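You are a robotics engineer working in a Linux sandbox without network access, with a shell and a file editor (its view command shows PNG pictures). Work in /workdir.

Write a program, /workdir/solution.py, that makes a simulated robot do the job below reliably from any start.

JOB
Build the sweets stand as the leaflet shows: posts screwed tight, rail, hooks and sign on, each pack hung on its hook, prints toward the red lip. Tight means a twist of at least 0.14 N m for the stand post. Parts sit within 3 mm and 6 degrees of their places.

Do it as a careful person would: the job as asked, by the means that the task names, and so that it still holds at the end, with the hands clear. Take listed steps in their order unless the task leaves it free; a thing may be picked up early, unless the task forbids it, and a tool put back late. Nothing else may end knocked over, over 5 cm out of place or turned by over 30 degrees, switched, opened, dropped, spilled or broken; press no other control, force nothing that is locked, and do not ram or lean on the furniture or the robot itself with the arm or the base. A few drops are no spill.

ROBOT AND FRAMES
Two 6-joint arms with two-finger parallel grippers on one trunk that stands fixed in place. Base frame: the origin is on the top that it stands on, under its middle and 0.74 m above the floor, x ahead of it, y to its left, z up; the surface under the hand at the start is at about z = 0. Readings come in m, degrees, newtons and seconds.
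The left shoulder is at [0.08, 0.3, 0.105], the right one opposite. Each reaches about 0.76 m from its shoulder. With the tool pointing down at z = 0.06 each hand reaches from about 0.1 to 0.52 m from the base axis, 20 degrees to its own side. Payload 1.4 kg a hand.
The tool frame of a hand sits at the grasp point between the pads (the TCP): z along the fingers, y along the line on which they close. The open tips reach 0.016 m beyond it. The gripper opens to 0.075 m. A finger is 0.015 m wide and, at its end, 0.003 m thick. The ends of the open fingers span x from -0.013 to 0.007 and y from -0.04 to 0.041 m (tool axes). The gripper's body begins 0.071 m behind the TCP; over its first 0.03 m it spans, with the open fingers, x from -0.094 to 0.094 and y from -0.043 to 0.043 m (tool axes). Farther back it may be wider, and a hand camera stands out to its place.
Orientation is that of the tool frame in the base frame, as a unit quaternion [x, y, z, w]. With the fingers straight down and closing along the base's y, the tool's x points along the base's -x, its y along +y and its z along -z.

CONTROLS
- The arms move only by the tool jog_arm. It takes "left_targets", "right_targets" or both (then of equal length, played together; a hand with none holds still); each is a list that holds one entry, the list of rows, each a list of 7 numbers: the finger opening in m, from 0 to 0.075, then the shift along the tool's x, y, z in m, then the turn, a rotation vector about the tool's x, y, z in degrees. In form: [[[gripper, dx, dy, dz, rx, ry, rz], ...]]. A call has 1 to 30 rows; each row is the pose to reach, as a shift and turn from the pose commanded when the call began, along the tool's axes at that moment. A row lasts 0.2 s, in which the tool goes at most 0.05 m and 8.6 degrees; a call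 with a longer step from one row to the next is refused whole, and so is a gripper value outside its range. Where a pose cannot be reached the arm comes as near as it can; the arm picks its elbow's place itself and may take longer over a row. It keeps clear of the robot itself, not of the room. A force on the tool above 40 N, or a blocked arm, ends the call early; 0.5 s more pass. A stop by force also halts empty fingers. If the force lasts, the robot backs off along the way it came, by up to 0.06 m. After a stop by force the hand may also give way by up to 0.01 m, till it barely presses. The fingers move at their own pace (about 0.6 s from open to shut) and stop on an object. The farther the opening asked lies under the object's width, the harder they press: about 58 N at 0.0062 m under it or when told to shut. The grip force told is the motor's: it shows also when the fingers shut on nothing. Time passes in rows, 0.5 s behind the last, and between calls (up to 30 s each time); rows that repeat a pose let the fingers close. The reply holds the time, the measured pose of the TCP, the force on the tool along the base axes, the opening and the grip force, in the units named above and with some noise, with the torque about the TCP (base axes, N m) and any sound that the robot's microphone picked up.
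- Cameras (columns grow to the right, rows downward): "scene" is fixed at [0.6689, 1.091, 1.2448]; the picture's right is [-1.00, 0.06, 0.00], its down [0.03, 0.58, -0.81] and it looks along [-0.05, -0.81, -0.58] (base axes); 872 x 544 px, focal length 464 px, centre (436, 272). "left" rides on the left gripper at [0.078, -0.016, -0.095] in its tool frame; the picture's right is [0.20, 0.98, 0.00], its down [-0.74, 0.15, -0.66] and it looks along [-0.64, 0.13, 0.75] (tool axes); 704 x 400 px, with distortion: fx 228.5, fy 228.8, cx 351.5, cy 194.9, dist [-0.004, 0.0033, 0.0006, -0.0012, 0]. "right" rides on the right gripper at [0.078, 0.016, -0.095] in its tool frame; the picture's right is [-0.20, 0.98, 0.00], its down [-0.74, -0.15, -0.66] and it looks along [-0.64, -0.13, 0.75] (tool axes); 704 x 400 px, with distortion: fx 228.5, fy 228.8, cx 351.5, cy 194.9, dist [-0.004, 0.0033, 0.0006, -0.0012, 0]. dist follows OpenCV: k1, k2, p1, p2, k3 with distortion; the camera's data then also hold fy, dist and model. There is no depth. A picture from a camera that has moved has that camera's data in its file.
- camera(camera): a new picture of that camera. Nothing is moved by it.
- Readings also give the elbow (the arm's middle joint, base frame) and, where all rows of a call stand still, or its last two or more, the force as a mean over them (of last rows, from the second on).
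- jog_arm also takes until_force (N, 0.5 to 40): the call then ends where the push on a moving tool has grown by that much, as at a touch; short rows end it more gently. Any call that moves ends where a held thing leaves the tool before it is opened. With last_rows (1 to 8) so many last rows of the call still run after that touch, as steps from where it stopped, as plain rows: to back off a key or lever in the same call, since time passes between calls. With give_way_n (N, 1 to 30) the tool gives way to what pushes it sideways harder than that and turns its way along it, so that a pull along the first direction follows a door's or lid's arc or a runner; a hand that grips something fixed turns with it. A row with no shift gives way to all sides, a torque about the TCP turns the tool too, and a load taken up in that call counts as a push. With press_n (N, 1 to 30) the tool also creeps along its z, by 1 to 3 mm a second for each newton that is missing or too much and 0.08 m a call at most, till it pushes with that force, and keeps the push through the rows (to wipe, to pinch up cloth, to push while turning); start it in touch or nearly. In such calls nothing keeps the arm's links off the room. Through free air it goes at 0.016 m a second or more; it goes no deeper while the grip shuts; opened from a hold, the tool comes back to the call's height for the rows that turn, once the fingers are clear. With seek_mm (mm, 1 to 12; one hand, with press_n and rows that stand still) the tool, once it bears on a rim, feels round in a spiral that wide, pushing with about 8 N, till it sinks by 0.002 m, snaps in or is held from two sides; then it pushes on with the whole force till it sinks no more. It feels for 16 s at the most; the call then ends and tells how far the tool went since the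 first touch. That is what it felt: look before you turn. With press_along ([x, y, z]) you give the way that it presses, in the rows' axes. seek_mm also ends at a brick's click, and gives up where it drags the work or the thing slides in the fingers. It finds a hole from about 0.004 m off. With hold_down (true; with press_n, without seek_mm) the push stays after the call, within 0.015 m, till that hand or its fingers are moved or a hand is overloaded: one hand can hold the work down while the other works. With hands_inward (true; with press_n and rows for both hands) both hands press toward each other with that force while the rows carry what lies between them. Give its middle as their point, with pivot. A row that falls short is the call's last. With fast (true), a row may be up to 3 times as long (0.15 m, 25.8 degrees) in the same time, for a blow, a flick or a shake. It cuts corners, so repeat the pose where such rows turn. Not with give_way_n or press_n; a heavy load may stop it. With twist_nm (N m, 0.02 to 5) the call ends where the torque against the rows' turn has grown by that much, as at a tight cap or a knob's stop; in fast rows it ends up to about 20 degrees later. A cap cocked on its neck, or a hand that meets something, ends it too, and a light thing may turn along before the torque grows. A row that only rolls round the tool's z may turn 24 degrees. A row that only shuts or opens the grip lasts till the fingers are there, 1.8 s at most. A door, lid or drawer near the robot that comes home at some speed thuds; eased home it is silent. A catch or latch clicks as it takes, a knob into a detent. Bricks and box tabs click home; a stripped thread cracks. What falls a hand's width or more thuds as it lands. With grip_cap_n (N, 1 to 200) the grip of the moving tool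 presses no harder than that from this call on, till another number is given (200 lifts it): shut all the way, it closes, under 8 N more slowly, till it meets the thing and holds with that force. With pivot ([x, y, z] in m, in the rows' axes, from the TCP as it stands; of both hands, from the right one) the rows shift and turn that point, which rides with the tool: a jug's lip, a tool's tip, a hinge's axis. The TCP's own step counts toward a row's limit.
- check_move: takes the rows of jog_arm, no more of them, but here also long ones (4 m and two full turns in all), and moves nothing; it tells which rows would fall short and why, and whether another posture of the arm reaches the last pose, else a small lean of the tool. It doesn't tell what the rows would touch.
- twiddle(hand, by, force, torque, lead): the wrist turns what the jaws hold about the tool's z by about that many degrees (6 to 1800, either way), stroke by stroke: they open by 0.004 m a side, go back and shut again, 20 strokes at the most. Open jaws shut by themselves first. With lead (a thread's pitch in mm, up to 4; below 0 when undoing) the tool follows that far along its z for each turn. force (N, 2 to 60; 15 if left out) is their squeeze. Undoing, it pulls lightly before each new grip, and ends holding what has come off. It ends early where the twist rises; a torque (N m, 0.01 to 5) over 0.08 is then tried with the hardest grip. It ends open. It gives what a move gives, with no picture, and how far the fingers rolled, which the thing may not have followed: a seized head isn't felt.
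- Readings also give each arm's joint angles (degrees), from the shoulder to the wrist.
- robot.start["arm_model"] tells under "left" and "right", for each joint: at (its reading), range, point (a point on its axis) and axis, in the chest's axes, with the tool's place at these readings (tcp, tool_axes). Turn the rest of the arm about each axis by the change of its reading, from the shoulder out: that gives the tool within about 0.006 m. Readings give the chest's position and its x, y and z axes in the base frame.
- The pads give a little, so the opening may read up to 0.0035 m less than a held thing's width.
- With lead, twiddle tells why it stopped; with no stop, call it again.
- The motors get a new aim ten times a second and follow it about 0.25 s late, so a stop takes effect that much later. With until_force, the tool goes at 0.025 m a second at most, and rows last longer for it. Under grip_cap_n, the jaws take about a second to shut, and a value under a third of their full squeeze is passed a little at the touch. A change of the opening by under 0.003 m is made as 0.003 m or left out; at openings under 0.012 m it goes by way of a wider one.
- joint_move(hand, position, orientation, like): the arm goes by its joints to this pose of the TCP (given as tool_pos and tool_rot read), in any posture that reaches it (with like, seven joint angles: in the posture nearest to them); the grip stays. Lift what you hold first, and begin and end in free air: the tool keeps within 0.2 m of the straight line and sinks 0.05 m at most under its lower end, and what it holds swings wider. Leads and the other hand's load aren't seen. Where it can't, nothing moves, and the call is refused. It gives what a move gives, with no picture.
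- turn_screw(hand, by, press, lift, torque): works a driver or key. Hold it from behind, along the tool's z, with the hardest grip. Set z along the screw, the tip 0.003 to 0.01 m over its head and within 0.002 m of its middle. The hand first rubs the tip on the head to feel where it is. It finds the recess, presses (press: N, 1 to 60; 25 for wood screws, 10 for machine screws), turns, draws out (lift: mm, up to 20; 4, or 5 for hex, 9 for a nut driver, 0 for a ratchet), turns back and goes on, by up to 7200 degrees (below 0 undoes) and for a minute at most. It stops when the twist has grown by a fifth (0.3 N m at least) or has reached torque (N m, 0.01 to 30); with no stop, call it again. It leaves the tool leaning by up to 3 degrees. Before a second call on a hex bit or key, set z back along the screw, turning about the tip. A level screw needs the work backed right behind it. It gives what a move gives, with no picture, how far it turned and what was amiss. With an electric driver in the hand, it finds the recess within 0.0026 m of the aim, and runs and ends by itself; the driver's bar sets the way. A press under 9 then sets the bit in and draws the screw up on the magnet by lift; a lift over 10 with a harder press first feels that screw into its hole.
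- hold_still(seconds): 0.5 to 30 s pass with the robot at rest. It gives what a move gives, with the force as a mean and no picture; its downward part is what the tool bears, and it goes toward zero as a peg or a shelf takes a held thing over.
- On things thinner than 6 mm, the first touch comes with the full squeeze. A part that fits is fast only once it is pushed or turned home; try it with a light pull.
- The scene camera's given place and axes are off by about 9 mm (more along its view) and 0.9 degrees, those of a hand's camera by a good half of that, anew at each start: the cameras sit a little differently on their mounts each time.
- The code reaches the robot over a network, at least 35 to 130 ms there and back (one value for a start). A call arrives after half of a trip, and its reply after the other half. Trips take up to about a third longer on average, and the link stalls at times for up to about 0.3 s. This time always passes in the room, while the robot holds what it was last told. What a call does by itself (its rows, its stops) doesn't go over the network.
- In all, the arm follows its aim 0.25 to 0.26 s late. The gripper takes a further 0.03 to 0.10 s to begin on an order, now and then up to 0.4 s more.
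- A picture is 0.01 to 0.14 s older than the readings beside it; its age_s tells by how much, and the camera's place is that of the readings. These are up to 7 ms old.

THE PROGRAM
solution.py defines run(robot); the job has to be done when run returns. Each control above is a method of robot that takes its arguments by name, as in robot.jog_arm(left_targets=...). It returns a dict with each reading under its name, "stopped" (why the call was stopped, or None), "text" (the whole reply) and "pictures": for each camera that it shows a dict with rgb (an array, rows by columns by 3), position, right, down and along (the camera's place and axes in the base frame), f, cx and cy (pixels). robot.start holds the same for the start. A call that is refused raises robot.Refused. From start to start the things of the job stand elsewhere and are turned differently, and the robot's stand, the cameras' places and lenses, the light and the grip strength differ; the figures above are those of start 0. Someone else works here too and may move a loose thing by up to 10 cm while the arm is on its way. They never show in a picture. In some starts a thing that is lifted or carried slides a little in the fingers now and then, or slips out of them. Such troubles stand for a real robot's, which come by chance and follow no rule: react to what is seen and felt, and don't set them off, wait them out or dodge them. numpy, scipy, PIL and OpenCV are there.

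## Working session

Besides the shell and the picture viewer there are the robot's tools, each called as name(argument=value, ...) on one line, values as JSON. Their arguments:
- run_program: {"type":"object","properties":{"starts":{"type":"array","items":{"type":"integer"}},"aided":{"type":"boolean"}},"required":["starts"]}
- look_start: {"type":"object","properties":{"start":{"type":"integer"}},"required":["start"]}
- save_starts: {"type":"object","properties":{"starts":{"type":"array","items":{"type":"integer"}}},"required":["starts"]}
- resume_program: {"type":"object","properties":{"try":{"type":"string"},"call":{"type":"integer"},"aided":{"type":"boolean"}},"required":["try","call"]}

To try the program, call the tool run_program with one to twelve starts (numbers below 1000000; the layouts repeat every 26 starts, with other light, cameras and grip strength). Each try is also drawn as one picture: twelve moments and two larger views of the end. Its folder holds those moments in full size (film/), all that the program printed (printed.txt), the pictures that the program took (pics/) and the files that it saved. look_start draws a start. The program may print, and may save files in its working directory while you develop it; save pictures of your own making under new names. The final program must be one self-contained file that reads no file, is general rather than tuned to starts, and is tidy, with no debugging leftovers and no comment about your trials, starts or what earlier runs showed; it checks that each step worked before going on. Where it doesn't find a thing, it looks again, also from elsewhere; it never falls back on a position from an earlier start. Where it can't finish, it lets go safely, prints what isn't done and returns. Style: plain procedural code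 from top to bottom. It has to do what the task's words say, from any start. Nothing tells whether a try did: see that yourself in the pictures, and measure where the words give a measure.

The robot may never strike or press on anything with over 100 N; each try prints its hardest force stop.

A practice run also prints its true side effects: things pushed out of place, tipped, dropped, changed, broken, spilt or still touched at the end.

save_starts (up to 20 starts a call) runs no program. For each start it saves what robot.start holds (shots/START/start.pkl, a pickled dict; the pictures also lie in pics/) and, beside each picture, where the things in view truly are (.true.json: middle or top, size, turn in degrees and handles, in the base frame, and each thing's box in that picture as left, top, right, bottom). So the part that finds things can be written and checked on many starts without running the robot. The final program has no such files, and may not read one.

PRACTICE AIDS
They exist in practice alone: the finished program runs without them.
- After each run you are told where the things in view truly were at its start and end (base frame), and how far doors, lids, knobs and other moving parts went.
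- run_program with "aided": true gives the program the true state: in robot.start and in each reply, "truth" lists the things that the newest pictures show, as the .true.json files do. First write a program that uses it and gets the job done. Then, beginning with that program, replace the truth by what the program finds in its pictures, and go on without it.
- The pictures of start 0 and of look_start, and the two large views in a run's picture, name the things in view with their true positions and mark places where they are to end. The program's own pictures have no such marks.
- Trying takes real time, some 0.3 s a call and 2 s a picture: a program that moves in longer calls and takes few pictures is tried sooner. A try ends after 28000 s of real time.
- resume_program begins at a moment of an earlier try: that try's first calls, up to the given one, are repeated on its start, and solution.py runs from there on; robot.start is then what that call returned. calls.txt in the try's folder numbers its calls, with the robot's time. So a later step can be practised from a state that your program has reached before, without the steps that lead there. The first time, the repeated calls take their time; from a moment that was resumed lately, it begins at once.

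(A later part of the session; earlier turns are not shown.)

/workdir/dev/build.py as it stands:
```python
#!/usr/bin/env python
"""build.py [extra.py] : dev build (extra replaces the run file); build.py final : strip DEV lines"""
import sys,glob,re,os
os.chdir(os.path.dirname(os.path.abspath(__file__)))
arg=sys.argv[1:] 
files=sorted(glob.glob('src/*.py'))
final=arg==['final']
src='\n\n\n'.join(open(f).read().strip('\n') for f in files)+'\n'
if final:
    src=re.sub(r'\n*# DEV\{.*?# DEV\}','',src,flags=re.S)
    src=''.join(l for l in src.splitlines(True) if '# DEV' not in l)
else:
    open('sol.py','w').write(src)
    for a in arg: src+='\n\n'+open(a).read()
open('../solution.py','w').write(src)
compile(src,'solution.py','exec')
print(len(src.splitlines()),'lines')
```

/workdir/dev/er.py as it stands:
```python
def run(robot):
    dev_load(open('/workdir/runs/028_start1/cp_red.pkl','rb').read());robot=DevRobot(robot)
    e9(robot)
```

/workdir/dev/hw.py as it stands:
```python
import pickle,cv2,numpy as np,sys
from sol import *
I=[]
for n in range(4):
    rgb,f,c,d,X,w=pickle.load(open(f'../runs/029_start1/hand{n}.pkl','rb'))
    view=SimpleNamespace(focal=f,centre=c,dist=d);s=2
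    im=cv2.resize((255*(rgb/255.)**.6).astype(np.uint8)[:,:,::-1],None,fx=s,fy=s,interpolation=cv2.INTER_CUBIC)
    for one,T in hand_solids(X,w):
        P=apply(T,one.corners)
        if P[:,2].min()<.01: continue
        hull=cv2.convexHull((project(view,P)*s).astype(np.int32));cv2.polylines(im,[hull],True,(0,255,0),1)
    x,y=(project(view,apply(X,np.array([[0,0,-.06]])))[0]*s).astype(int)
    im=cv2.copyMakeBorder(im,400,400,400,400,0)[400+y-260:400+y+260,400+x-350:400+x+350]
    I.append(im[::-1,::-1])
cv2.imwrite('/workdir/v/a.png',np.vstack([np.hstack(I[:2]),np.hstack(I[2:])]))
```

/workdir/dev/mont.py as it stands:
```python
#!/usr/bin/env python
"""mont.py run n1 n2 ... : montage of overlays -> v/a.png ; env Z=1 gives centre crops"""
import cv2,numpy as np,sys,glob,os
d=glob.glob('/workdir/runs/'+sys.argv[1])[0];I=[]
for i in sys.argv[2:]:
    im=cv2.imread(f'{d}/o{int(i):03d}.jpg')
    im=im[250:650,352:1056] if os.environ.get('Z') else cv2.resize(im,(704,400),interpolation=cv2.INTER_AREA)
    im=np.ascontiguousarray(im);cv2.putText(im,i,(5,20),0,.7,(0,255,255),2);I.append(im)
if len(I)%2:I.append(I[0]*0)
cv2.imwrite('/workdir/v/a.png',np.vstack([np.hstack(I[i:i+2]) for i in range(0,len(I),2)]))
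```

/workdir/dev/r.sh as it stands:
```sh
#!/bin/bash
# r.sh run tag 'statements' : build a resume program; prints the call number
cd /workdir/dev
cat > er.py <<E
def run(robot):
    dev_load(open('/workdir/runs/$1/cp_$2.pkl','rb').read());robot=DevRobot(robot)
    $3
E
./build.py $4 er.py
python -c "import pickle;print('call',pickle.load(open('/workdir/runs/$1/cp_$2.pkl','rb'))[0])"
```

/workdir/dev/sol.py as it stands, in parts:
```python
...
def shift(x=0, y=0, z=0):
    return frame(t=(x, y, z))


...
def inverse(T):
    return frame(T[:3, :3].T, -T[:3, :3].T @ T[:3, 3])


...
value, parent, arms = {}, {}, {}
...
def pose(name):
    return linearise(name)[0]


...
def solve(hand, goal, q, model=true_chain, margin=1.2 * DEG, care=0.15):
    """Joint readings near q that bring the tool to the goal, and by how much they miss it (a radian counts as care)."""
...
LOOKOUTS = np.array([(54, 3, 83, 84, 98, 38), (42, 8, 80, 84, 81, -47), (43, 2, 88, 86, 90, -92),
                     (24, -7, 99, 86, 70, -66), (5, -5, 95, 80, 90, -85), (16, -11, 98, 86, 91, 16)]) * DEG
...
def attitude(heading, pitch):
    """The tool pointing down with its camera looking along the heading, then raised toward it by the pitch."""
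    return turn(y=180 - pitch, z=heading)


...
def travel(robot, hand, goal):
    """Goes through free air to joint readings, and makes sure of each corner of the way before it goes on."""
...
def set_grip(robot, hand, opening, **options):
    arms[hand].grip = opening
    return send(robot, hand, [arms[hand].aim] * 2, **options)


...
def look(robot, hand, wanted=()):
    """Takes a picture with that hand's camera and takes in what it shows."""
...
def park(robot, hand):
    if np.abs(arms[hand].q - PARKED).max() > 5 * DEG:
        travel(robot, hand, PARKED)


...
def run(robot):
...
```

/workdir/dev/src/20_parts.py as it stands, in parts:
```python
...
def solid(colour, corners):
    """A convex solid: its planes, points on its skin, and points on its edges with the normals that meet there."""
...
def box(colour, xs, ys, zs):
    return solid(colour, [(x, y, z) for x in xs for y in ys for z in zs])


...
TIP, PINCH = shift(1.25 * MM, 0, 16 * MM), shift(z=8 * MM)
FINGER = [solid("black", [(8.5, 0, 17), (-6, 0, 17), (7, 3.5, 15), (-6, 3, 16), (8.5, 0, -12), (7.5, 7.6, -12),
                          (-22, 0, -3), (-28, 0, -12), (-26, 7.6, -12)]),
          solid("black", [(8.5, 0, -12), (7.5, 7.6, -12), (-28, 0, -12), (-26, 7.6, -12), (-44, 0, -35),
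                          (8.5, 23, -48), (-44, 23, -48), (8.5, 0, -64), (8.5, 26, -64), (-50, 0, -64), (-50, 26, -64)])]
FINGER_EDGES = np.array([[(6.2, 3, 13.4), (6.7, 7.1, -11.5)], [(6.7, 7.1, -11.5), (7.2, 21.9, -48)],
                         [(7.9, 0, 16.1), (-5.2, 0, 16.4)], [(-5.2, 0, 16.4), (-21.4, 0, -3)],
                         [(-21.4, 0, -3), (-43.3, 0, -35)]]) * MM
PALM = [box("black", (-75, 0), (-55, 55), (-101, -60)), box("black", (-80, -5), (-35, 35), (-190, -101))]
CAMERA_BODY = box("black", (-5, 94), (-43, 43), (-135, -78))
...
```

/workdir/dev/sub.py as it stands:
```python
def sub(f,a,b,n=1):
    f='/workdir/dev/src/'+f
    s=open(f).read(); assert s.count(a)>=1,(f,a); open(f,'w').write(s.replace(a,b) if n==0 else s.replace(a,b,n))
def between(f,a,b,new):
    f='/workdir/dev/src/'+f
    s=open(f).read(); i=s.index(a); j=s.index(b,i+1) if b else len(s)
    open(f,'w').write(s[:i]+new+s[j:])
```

View /workdir/v/a.png

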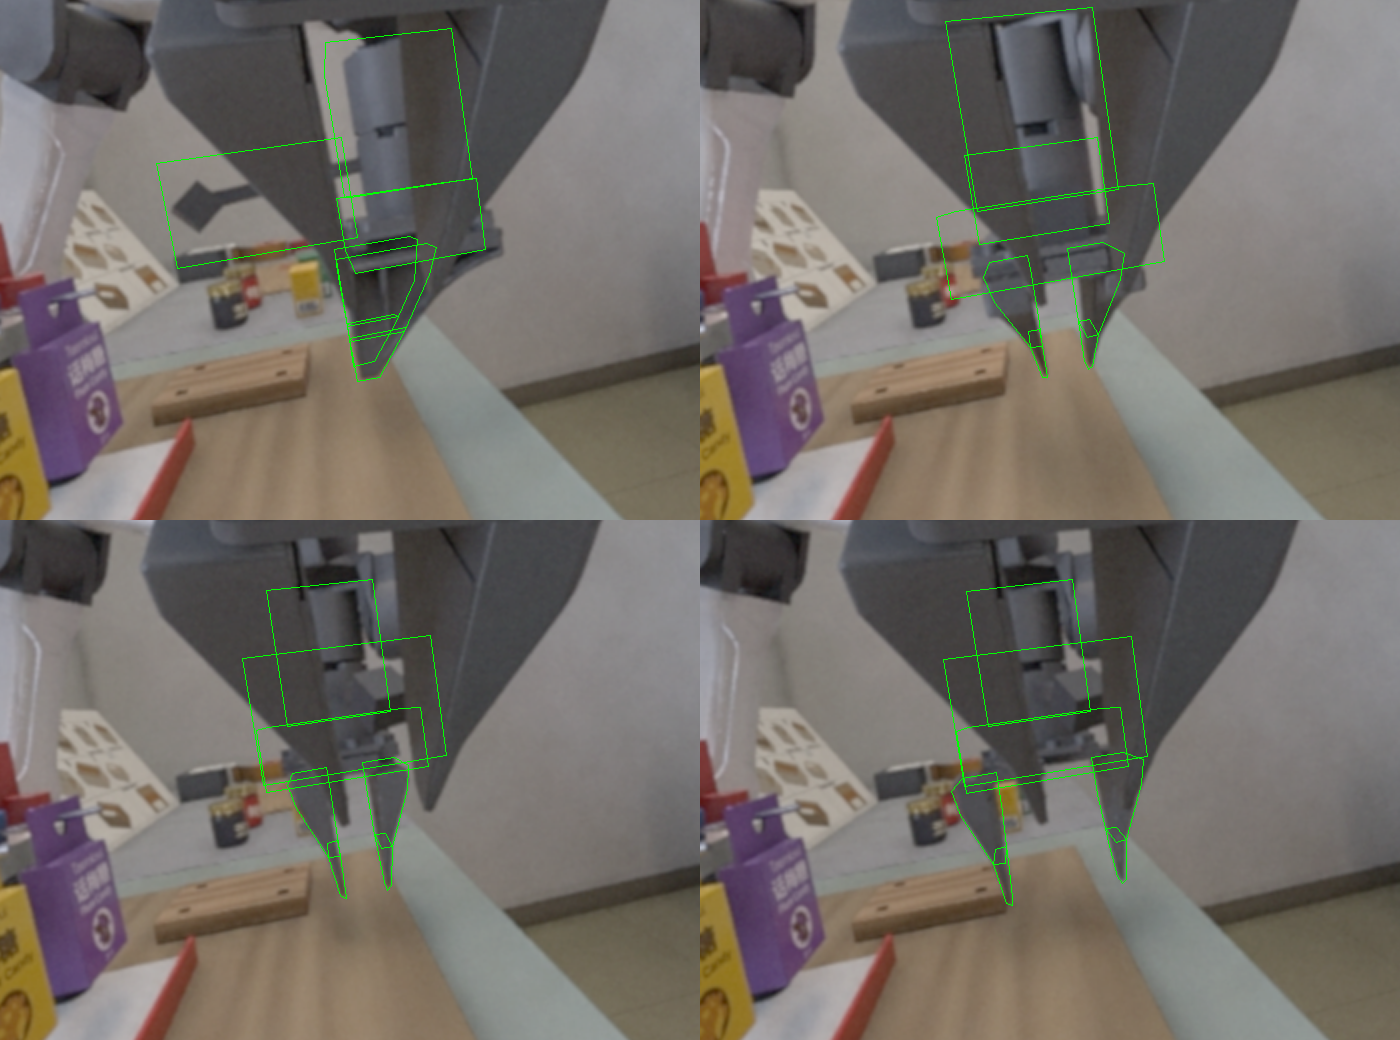

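```bash
cd /workdir/dev
cat > e9.py <<'EOF'
def wire(view,hand,tag):
    back=inverse(pose(view.camera))
    pickle.dump((view.rgb.astype(np.uint8),view.focal,view.centre,view.dist,back@pose(hand),arms[hand].width),open(f'hand{tag}.pkl','wb'))
def e9(robot):
    park(robot,'right');set_grip(robot,'right',.075)
    n=0
    for heading,width in ((0,.028),(-90,.028),(-90,.075),(-45,.028)):
        set_grip(robot,'left',width)
        q=solve('left',shift(.40,.10,.10)@attitude(heading,0),LOOKOUTS[1])[0]
        travel(robot,'left',q)
        q=solve('right',shift(.41,-.08,.20)@attitude(90,75),LOOKOUTS[1])[0]
        travel(robot,'right',q)
        wire(look(robot,'right'),'left',n);n+=1
EOF
./r.sh 019_start1 post-1 'e9(robot)' e9.py
```

```text
1511 lines
call 123
```

resume_program(try="019_start1", call=123, aided=true)

```text
start 1: the program ran to its end; ended at 258 s after 26 calls; force stops 0; side effects: none; picture: runs/030_start1/film.png
truly, at the start (base frame, m): hook rail middle [0.325, -0.034, 0.016], turned 89.0 degrees; header sign middle [0.4, -0.034, 0.037], turned 91.0 degrees; display hook middle [0.362, 0.211, 0.028], turned 90.0 degrees; haw flakes pack middle [0.27, -0.279, 0.056], turned 94.0 degrees; display hook middle [0.362, 0.266, 0.028], turned 90.0 degrees; mint drops pack middle [0.355, -0.369, 0.056], turned 87.0 degrees; display hook middle [0.277, 0.211, 0.028], turned 90.0 degrees; ginger candy pack middle [0.27, -0.369, 0.056], turned 92.0 degrees; display hook middle [0.277, 0.266, 0.028], turned 90.0 degrees; plum candy pack middle [0.355, -0.279, 0.056], turned 85.0 degrees; stand post middle [0.17, -0.279, 0.072], turned 90.0 degrees; stand post middle [0.17, 0.211, 0.072], turned 90.0 degrees; hook block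 middle [0.293, 0.238, 0.017], turned 90.0 degrees; spice box middle [0.355, 0.517, 0.035], turned 87.0 degrees; sesame paste jar middle [0.235, 0.52, 0.033], turned 94.0 degrees; sweets stand board middle [0.285, -0.034, 0.004], turned 90.0 degrees
truly, at the end (base frame, m): hook rail middle [0.325, -0.034, 0.016], turned 89.0 degrees; header sign middle [0.4, -0.034, 0.037], turned 91.0 degrees; display hook middle [0.362, 0.211, 0.028], turned 90.0 degrees; display hook middle [0.362, 0.266, 0.028], turned 90.0 degrees; mint drops pack middle [0.355, -0.369, 0.056], turned 87.0 degrees; display hook middle [0.277, 0.211, 0.028], turned 90.0 degrees; display hook middle [0.277, 0.266, 0.028], turned 90.0 degrees; plum candy pack middle [0.355, -0.279, 0.056], turned 85.0 degrees; stand post middle [0.198, -0.2, 0.086], turned 55.0 degrees; stand post middle [0.198, 0.13, 0.084], turned -84.0 degrees; sweets stand board middle [0.285, -0.034, 0.004], turned 90.0 degrees; hook block middle [0.292, 0.238, 0.017], turned 90.0 degrees; stand foot middle [0.224, -0.035, 0.019], turned 90.0 degrees; spice box middle [0.355, 0.517, 0.035], turned 87.0 degrees
```

```bash
cd /workdir/dev; python - <<'EOF'
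from sub import *
between('20_parts.py','FINGER = [','FINGER_EDGES','''FINGER = [solid("black", [(8.5, 0, 17), (-6, 0, 17), (7, 3.5, 15), (-6, 3, 16), (8.5, 0, -12), (7.5, 7.6, -12),
                          (-22, 0, -3), (-28, 0, -12), (-26, 7.6, -12)]),
          solid("black", [(8.5, 0, -12), (7.5, 7.6, -12), (-28, 0, -12), (-26, 7.6, -12), (-44, 0, -35),
                          (8.5, 23, -48), (-44, 23, -48), (8.5, 0, -64), (8.5, 26, -64), (-50, 0, -64), (-50, 26, -64)]),
          solid("black", [(-44, 0, -35), (-44, 23, -45), (-96, 0, -52), (-96, 26, -52)]
                + [(x, y, -64) for x in (-96, -44) for y in (0, 26)])]
''')
sub('20_parts.py','box("black", (-75, 0), (-55, 55), (-101, -60))','box("black", (-96, 5), (-52, 52), (-85, -60))')
sub('20_parts.py','box("black", (-80, -5), (-35, 35), (-190, -101))','box("black", (-80, -5), (-35, 35), (-190, -85))')
EOF
./build.py; sed -i 's/029_start1/030_start1/; s/y-260:400+y+260,400+x-350:400+x+350\]/y-170:400+y+170,400+x-230:400+x+230];im=cv2.resize(im,None,fx=1.5,fy=1.5,interpolation=cv2.INTER_CUBIC)/' hw.py; python hw.py
```

```text
1493 lines
```

View /workdir/v/a.png

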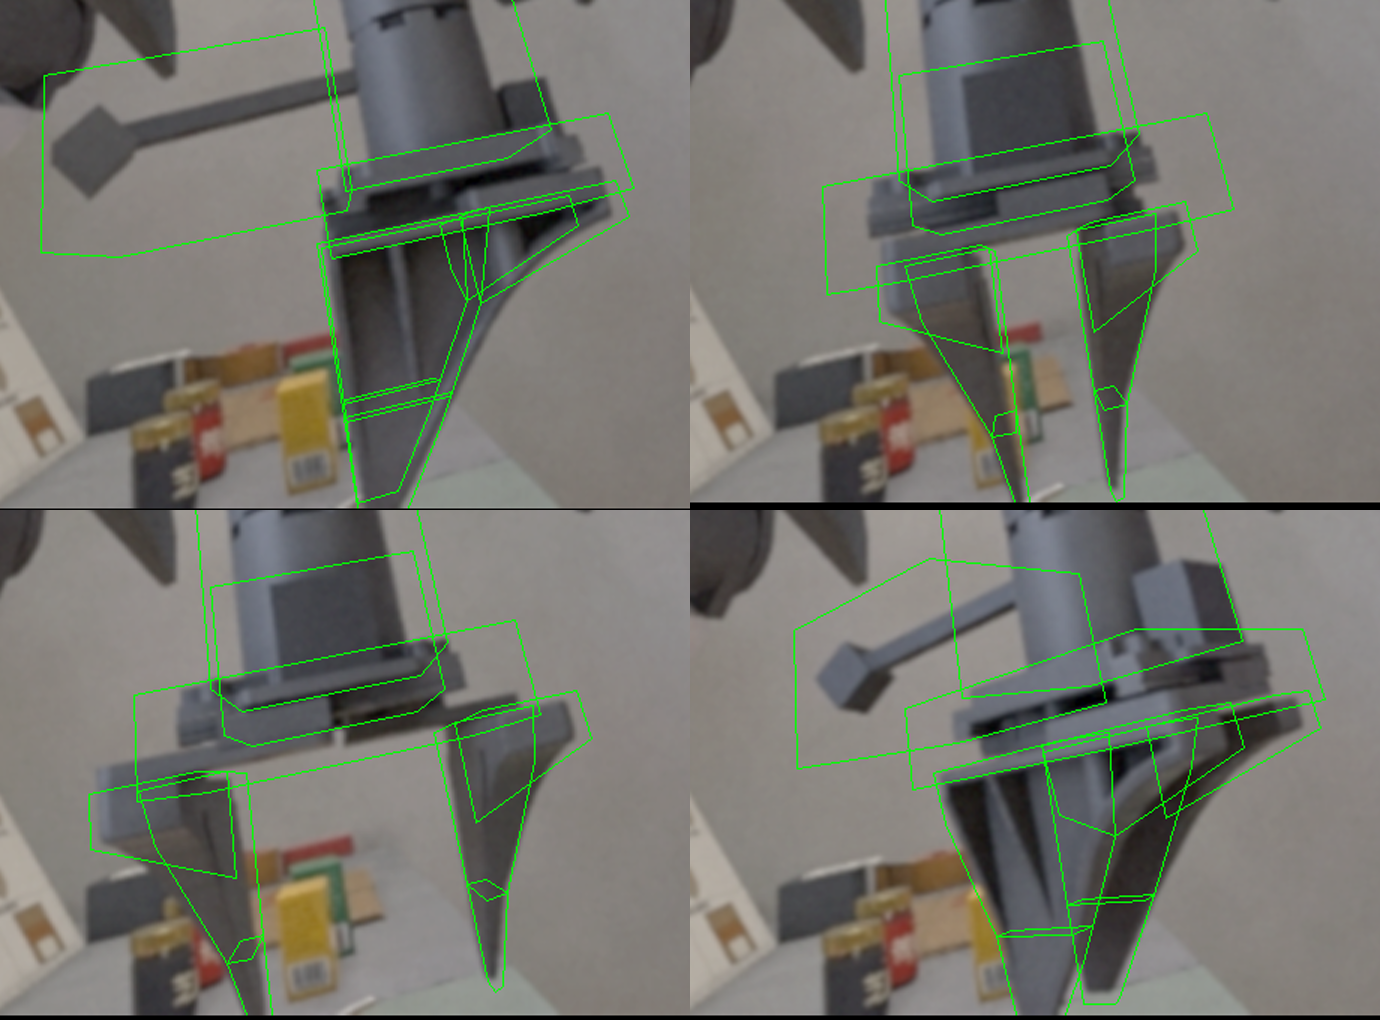

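```bash
cd /workdir/runs/028_start1; grep -E "width" log.txt | tr '\n' ' '; echo; sed -n '/FETCH sign/,/CHECKPOINT purple/p' log.txt | grep -E "\] (o[0-9]+|off)" | cut -c1-150 | head -48; cd ../../dev; Z=1 ./mont.py 028_start1 $(sed -n '/FETCH sign/,/CHECKPOINT purple/p' ../runs/028_start1/log.txt | grep -oE "^\[[0-9]+\] o[0-9]+" | sed 's/.* o//' | awk 'NR==4||NR==7||NR==9||NR==13||NR==16||NR==17||NR==18||NR==19')
```

```text
[265] width 0.0167 [302] width 0.0167 [337] width 0.017 [367] width 0.017 [403] width 0.0024 [444] width 0.0024 [487] width 0.0024 [531] width 0.0024 [566] width 0.0024 
[395] o81 r fot:0.57/7 sin:0.86/0 po2:0.94/2 ho2:0.84/1 ho4:0.72/3 |
[397] o82 r fot:0.64/2 sin:0.87/0 po2:0.87/1 ho2:0.80/1 ho4:0.75/1 |
[399] o83 r fot:0.62/3 sin:0.81/2 po2:0.93/0 ho2:0.71/3 |
[405] o84 r fot:0.74/3 sin:0.90/2 po2:0.84/1 ho2:0.75/2 ho4:0.74/2 |
[411] o85 r fot:0.99/1 ral:0.96/0 sin:0.94/1 ho2:1.00/3 | po2:0.14/0 ho1:0.38/5 ho4:0.42/1
[412] off [[-0.9, -0.9, -3.4], [-0.5, -0.8, -1.0]] (-0.7 -0.9 -2.2 -0.4 0.2 0.1)
[413] off [[0.8, -1.1, -2.2], [-0.1, -1.1, -1.2]] (0.3 -1.1 -1.7 -0.2 0.3 -0.1)
[414] off [[-1.0, -0.6, -2.2], [0.1, -0.6, -1.2]] (-0.5 -0.6 -1.7 -0.2 0.3 0.2)
[415] off [[-0.9, -0.3, -2.1], [-0.7, -0.3, -1.2]] (-0.8 -0.3 -1.6 -0.2 0.3 0.0)
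[416] off [[-1.2, 0.3, -0.6], [-0.2, 0.3, -1.1]] (-0.7 0.3 -0.8 0.1 0.2 0.2)
[417] o86 r fot:1.00/2 ral:0.87/0 sin:0.88/0 ho1:0.69/7 ho2:1.00/3 ho4:0.67/2 | po2:0.33/0
[417] off [[-0.2, 0.3, -2.3], [0.2, 0.3, -1.3]] (-0.0 0.3 -1.8 -0.2 0.2 0.1)
[418] off [[0.5, 0.8, -1.0], [0.4, 0.8, -0.5]] (0.5 0.8 -0.7 -0.1 0.2 -0.0)
[419] o87 r fot:1.00/1 ral:0.88/0 sin:0.91/0 ho1:0.70/3 ho2:1.00/1 ho4:0.64/0 | po2:0.25/0
[419] off [[0.6, 0.8, -1.6], [0.4, 0.8, -0.4]] (0.5 0.8 -1.0 -0.2 0.2 -0.0)
[420] off [[-0.2, 0.7, 1.1], [0.2, 0.7, -0.6]] (-0.0 0.7 0.3 0.3 -0.2 0.1)
[421] o88 r fot:1.00/1 ral:0.92/0 sin:0.88/0 ho1:0.68/0 ho2:1.00/1 ho4:0.65/0 | po2:0.32/0
[421] off [[-0.2, 0.6, 0.4], [-0.0, 0.6, -0.7]] (-0.1 0.6 -0.2 0.2 -0.1 0.0)
[428] o89 r fot:0.89/2 ral:0.71/0 sin:0.62/0 po2:0.57/1 ho1:0.70/2 ho4:0.75/1 |
[431] o90 r fot:0.97/1 ral:0.64/2 sin:0.98/2 ho1:0.94/2 ho2:0.92/0 ho4:0.74/0 | po2:0.00/0
[436] o91 r fot:0.90/2 ral:0.92/1 sin:0.95/1 pur:0.92/0 red:0.86/4 po1:0.92/2 po2:1.00/0 ho1:0.94/4 ho2:1.00/0 ho3:1.00/2 ho4:0.88/1 |
[439] o92 r fot:0.84/2 ral:1.00/0 sin:0.97/2 pur:0.99/0 red:0.83/1 po1:1.00/1 po2:1.00/3 ho1:1.00/2 ho2:0.65/0 ho3:0.97/1 ho4:0.84/2 |
[441] o93 r fot:0.86/2 sin:0.92/2 pur:0.98/2 red:0.89/14 po1:0.98/0 po2:0.97/1 ho1:0.88/1 ho3:0.88/2 ho4:0.83/0 |
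[446] o94 r fot:0.90/2 ral:0.88/0 sin:0.92/1 pur:0.95/1 red:0.82/1 po1:1.00/1 po2:1.00/1 ho1:0.95/1 ho2:0.76/0 ho3:0.87/0 ho4:0.57/1 |
[452] o95 r fot:0.95/2 ral:1.00/1 sin:0.92/6 pur:0.95/2 po2:0.93/2 ho2:0.87/4 |
[453] off [[0.1, 0.4, 3.3]] (-0.1 0.3 3.3 -0.0 0.1 0.1)
[454] off [[-0.3, -1.3, -1.1]] (-0.6 -1.2 -1.1 0.1 0.2 -0.0)
[455] off [[-0.1, 0.0, 0.6]] (0.0 0.4 0.6 0.2 -0.1 0.0)
[456] o96 r fot:1.00/3 ral:0.82/2 sin:0.89/4 pur:0.93/1 po2:0.95/1 ho2:0.95/0 |
[456] off [[0.9, -0.7, -0.5]] (0.9 -0.7 -0.5 -0.0 -0.0 -0.2)
[459] o97 r fot:0.89/2 ral:0.73/0 sin:0.85/4 pur:0.84/0 po2:0.94/1 ho2:0.89/0 |
[462] off [[1.4, 0.4, 1.7]] (1.4 0.7 1.7 0.2 -0.0 0.1)
[463] off [[1.5, 0.0, 1.3]] (1.5 0.3 1.3 0.2 -0.0 0.1)
[464] off [[0.7, -0.5, 1.4]] (0.7 -0.2 1.4 0.2 -0.0 0.1)
[465] o98 r fot:0.80/5 ral:0.56/0 sin:0.82/3 pur:0.92/1 po2:0.85/1 ho2:0.60/0 |
[465] off [[1.1, -1.0, 0.3]] (1.1 -0.9 0.3 0.0 0.0 -0.1)
[466] off [[0.5, -0.5, 0.6]] (0.6 -0.6 0.6 -0.0 -0.1 -0.0)
[467] o99 r fot:0.78/3 sin:0.74/4 pur:0.97/0 po2:0.84/0 ho2:0.72/1 | ral:0.44/0
[467] off [[0.6, -0.4, 0.8]] (0.7 -0.4 0.8 -0.0 -0.1 -0.1)
[470] o100 r fot:0.78/8 ral:0.79/0 sin:1.00/3 pur:0.87/5 po2:0.76/0 | ho2:0.48/1
```

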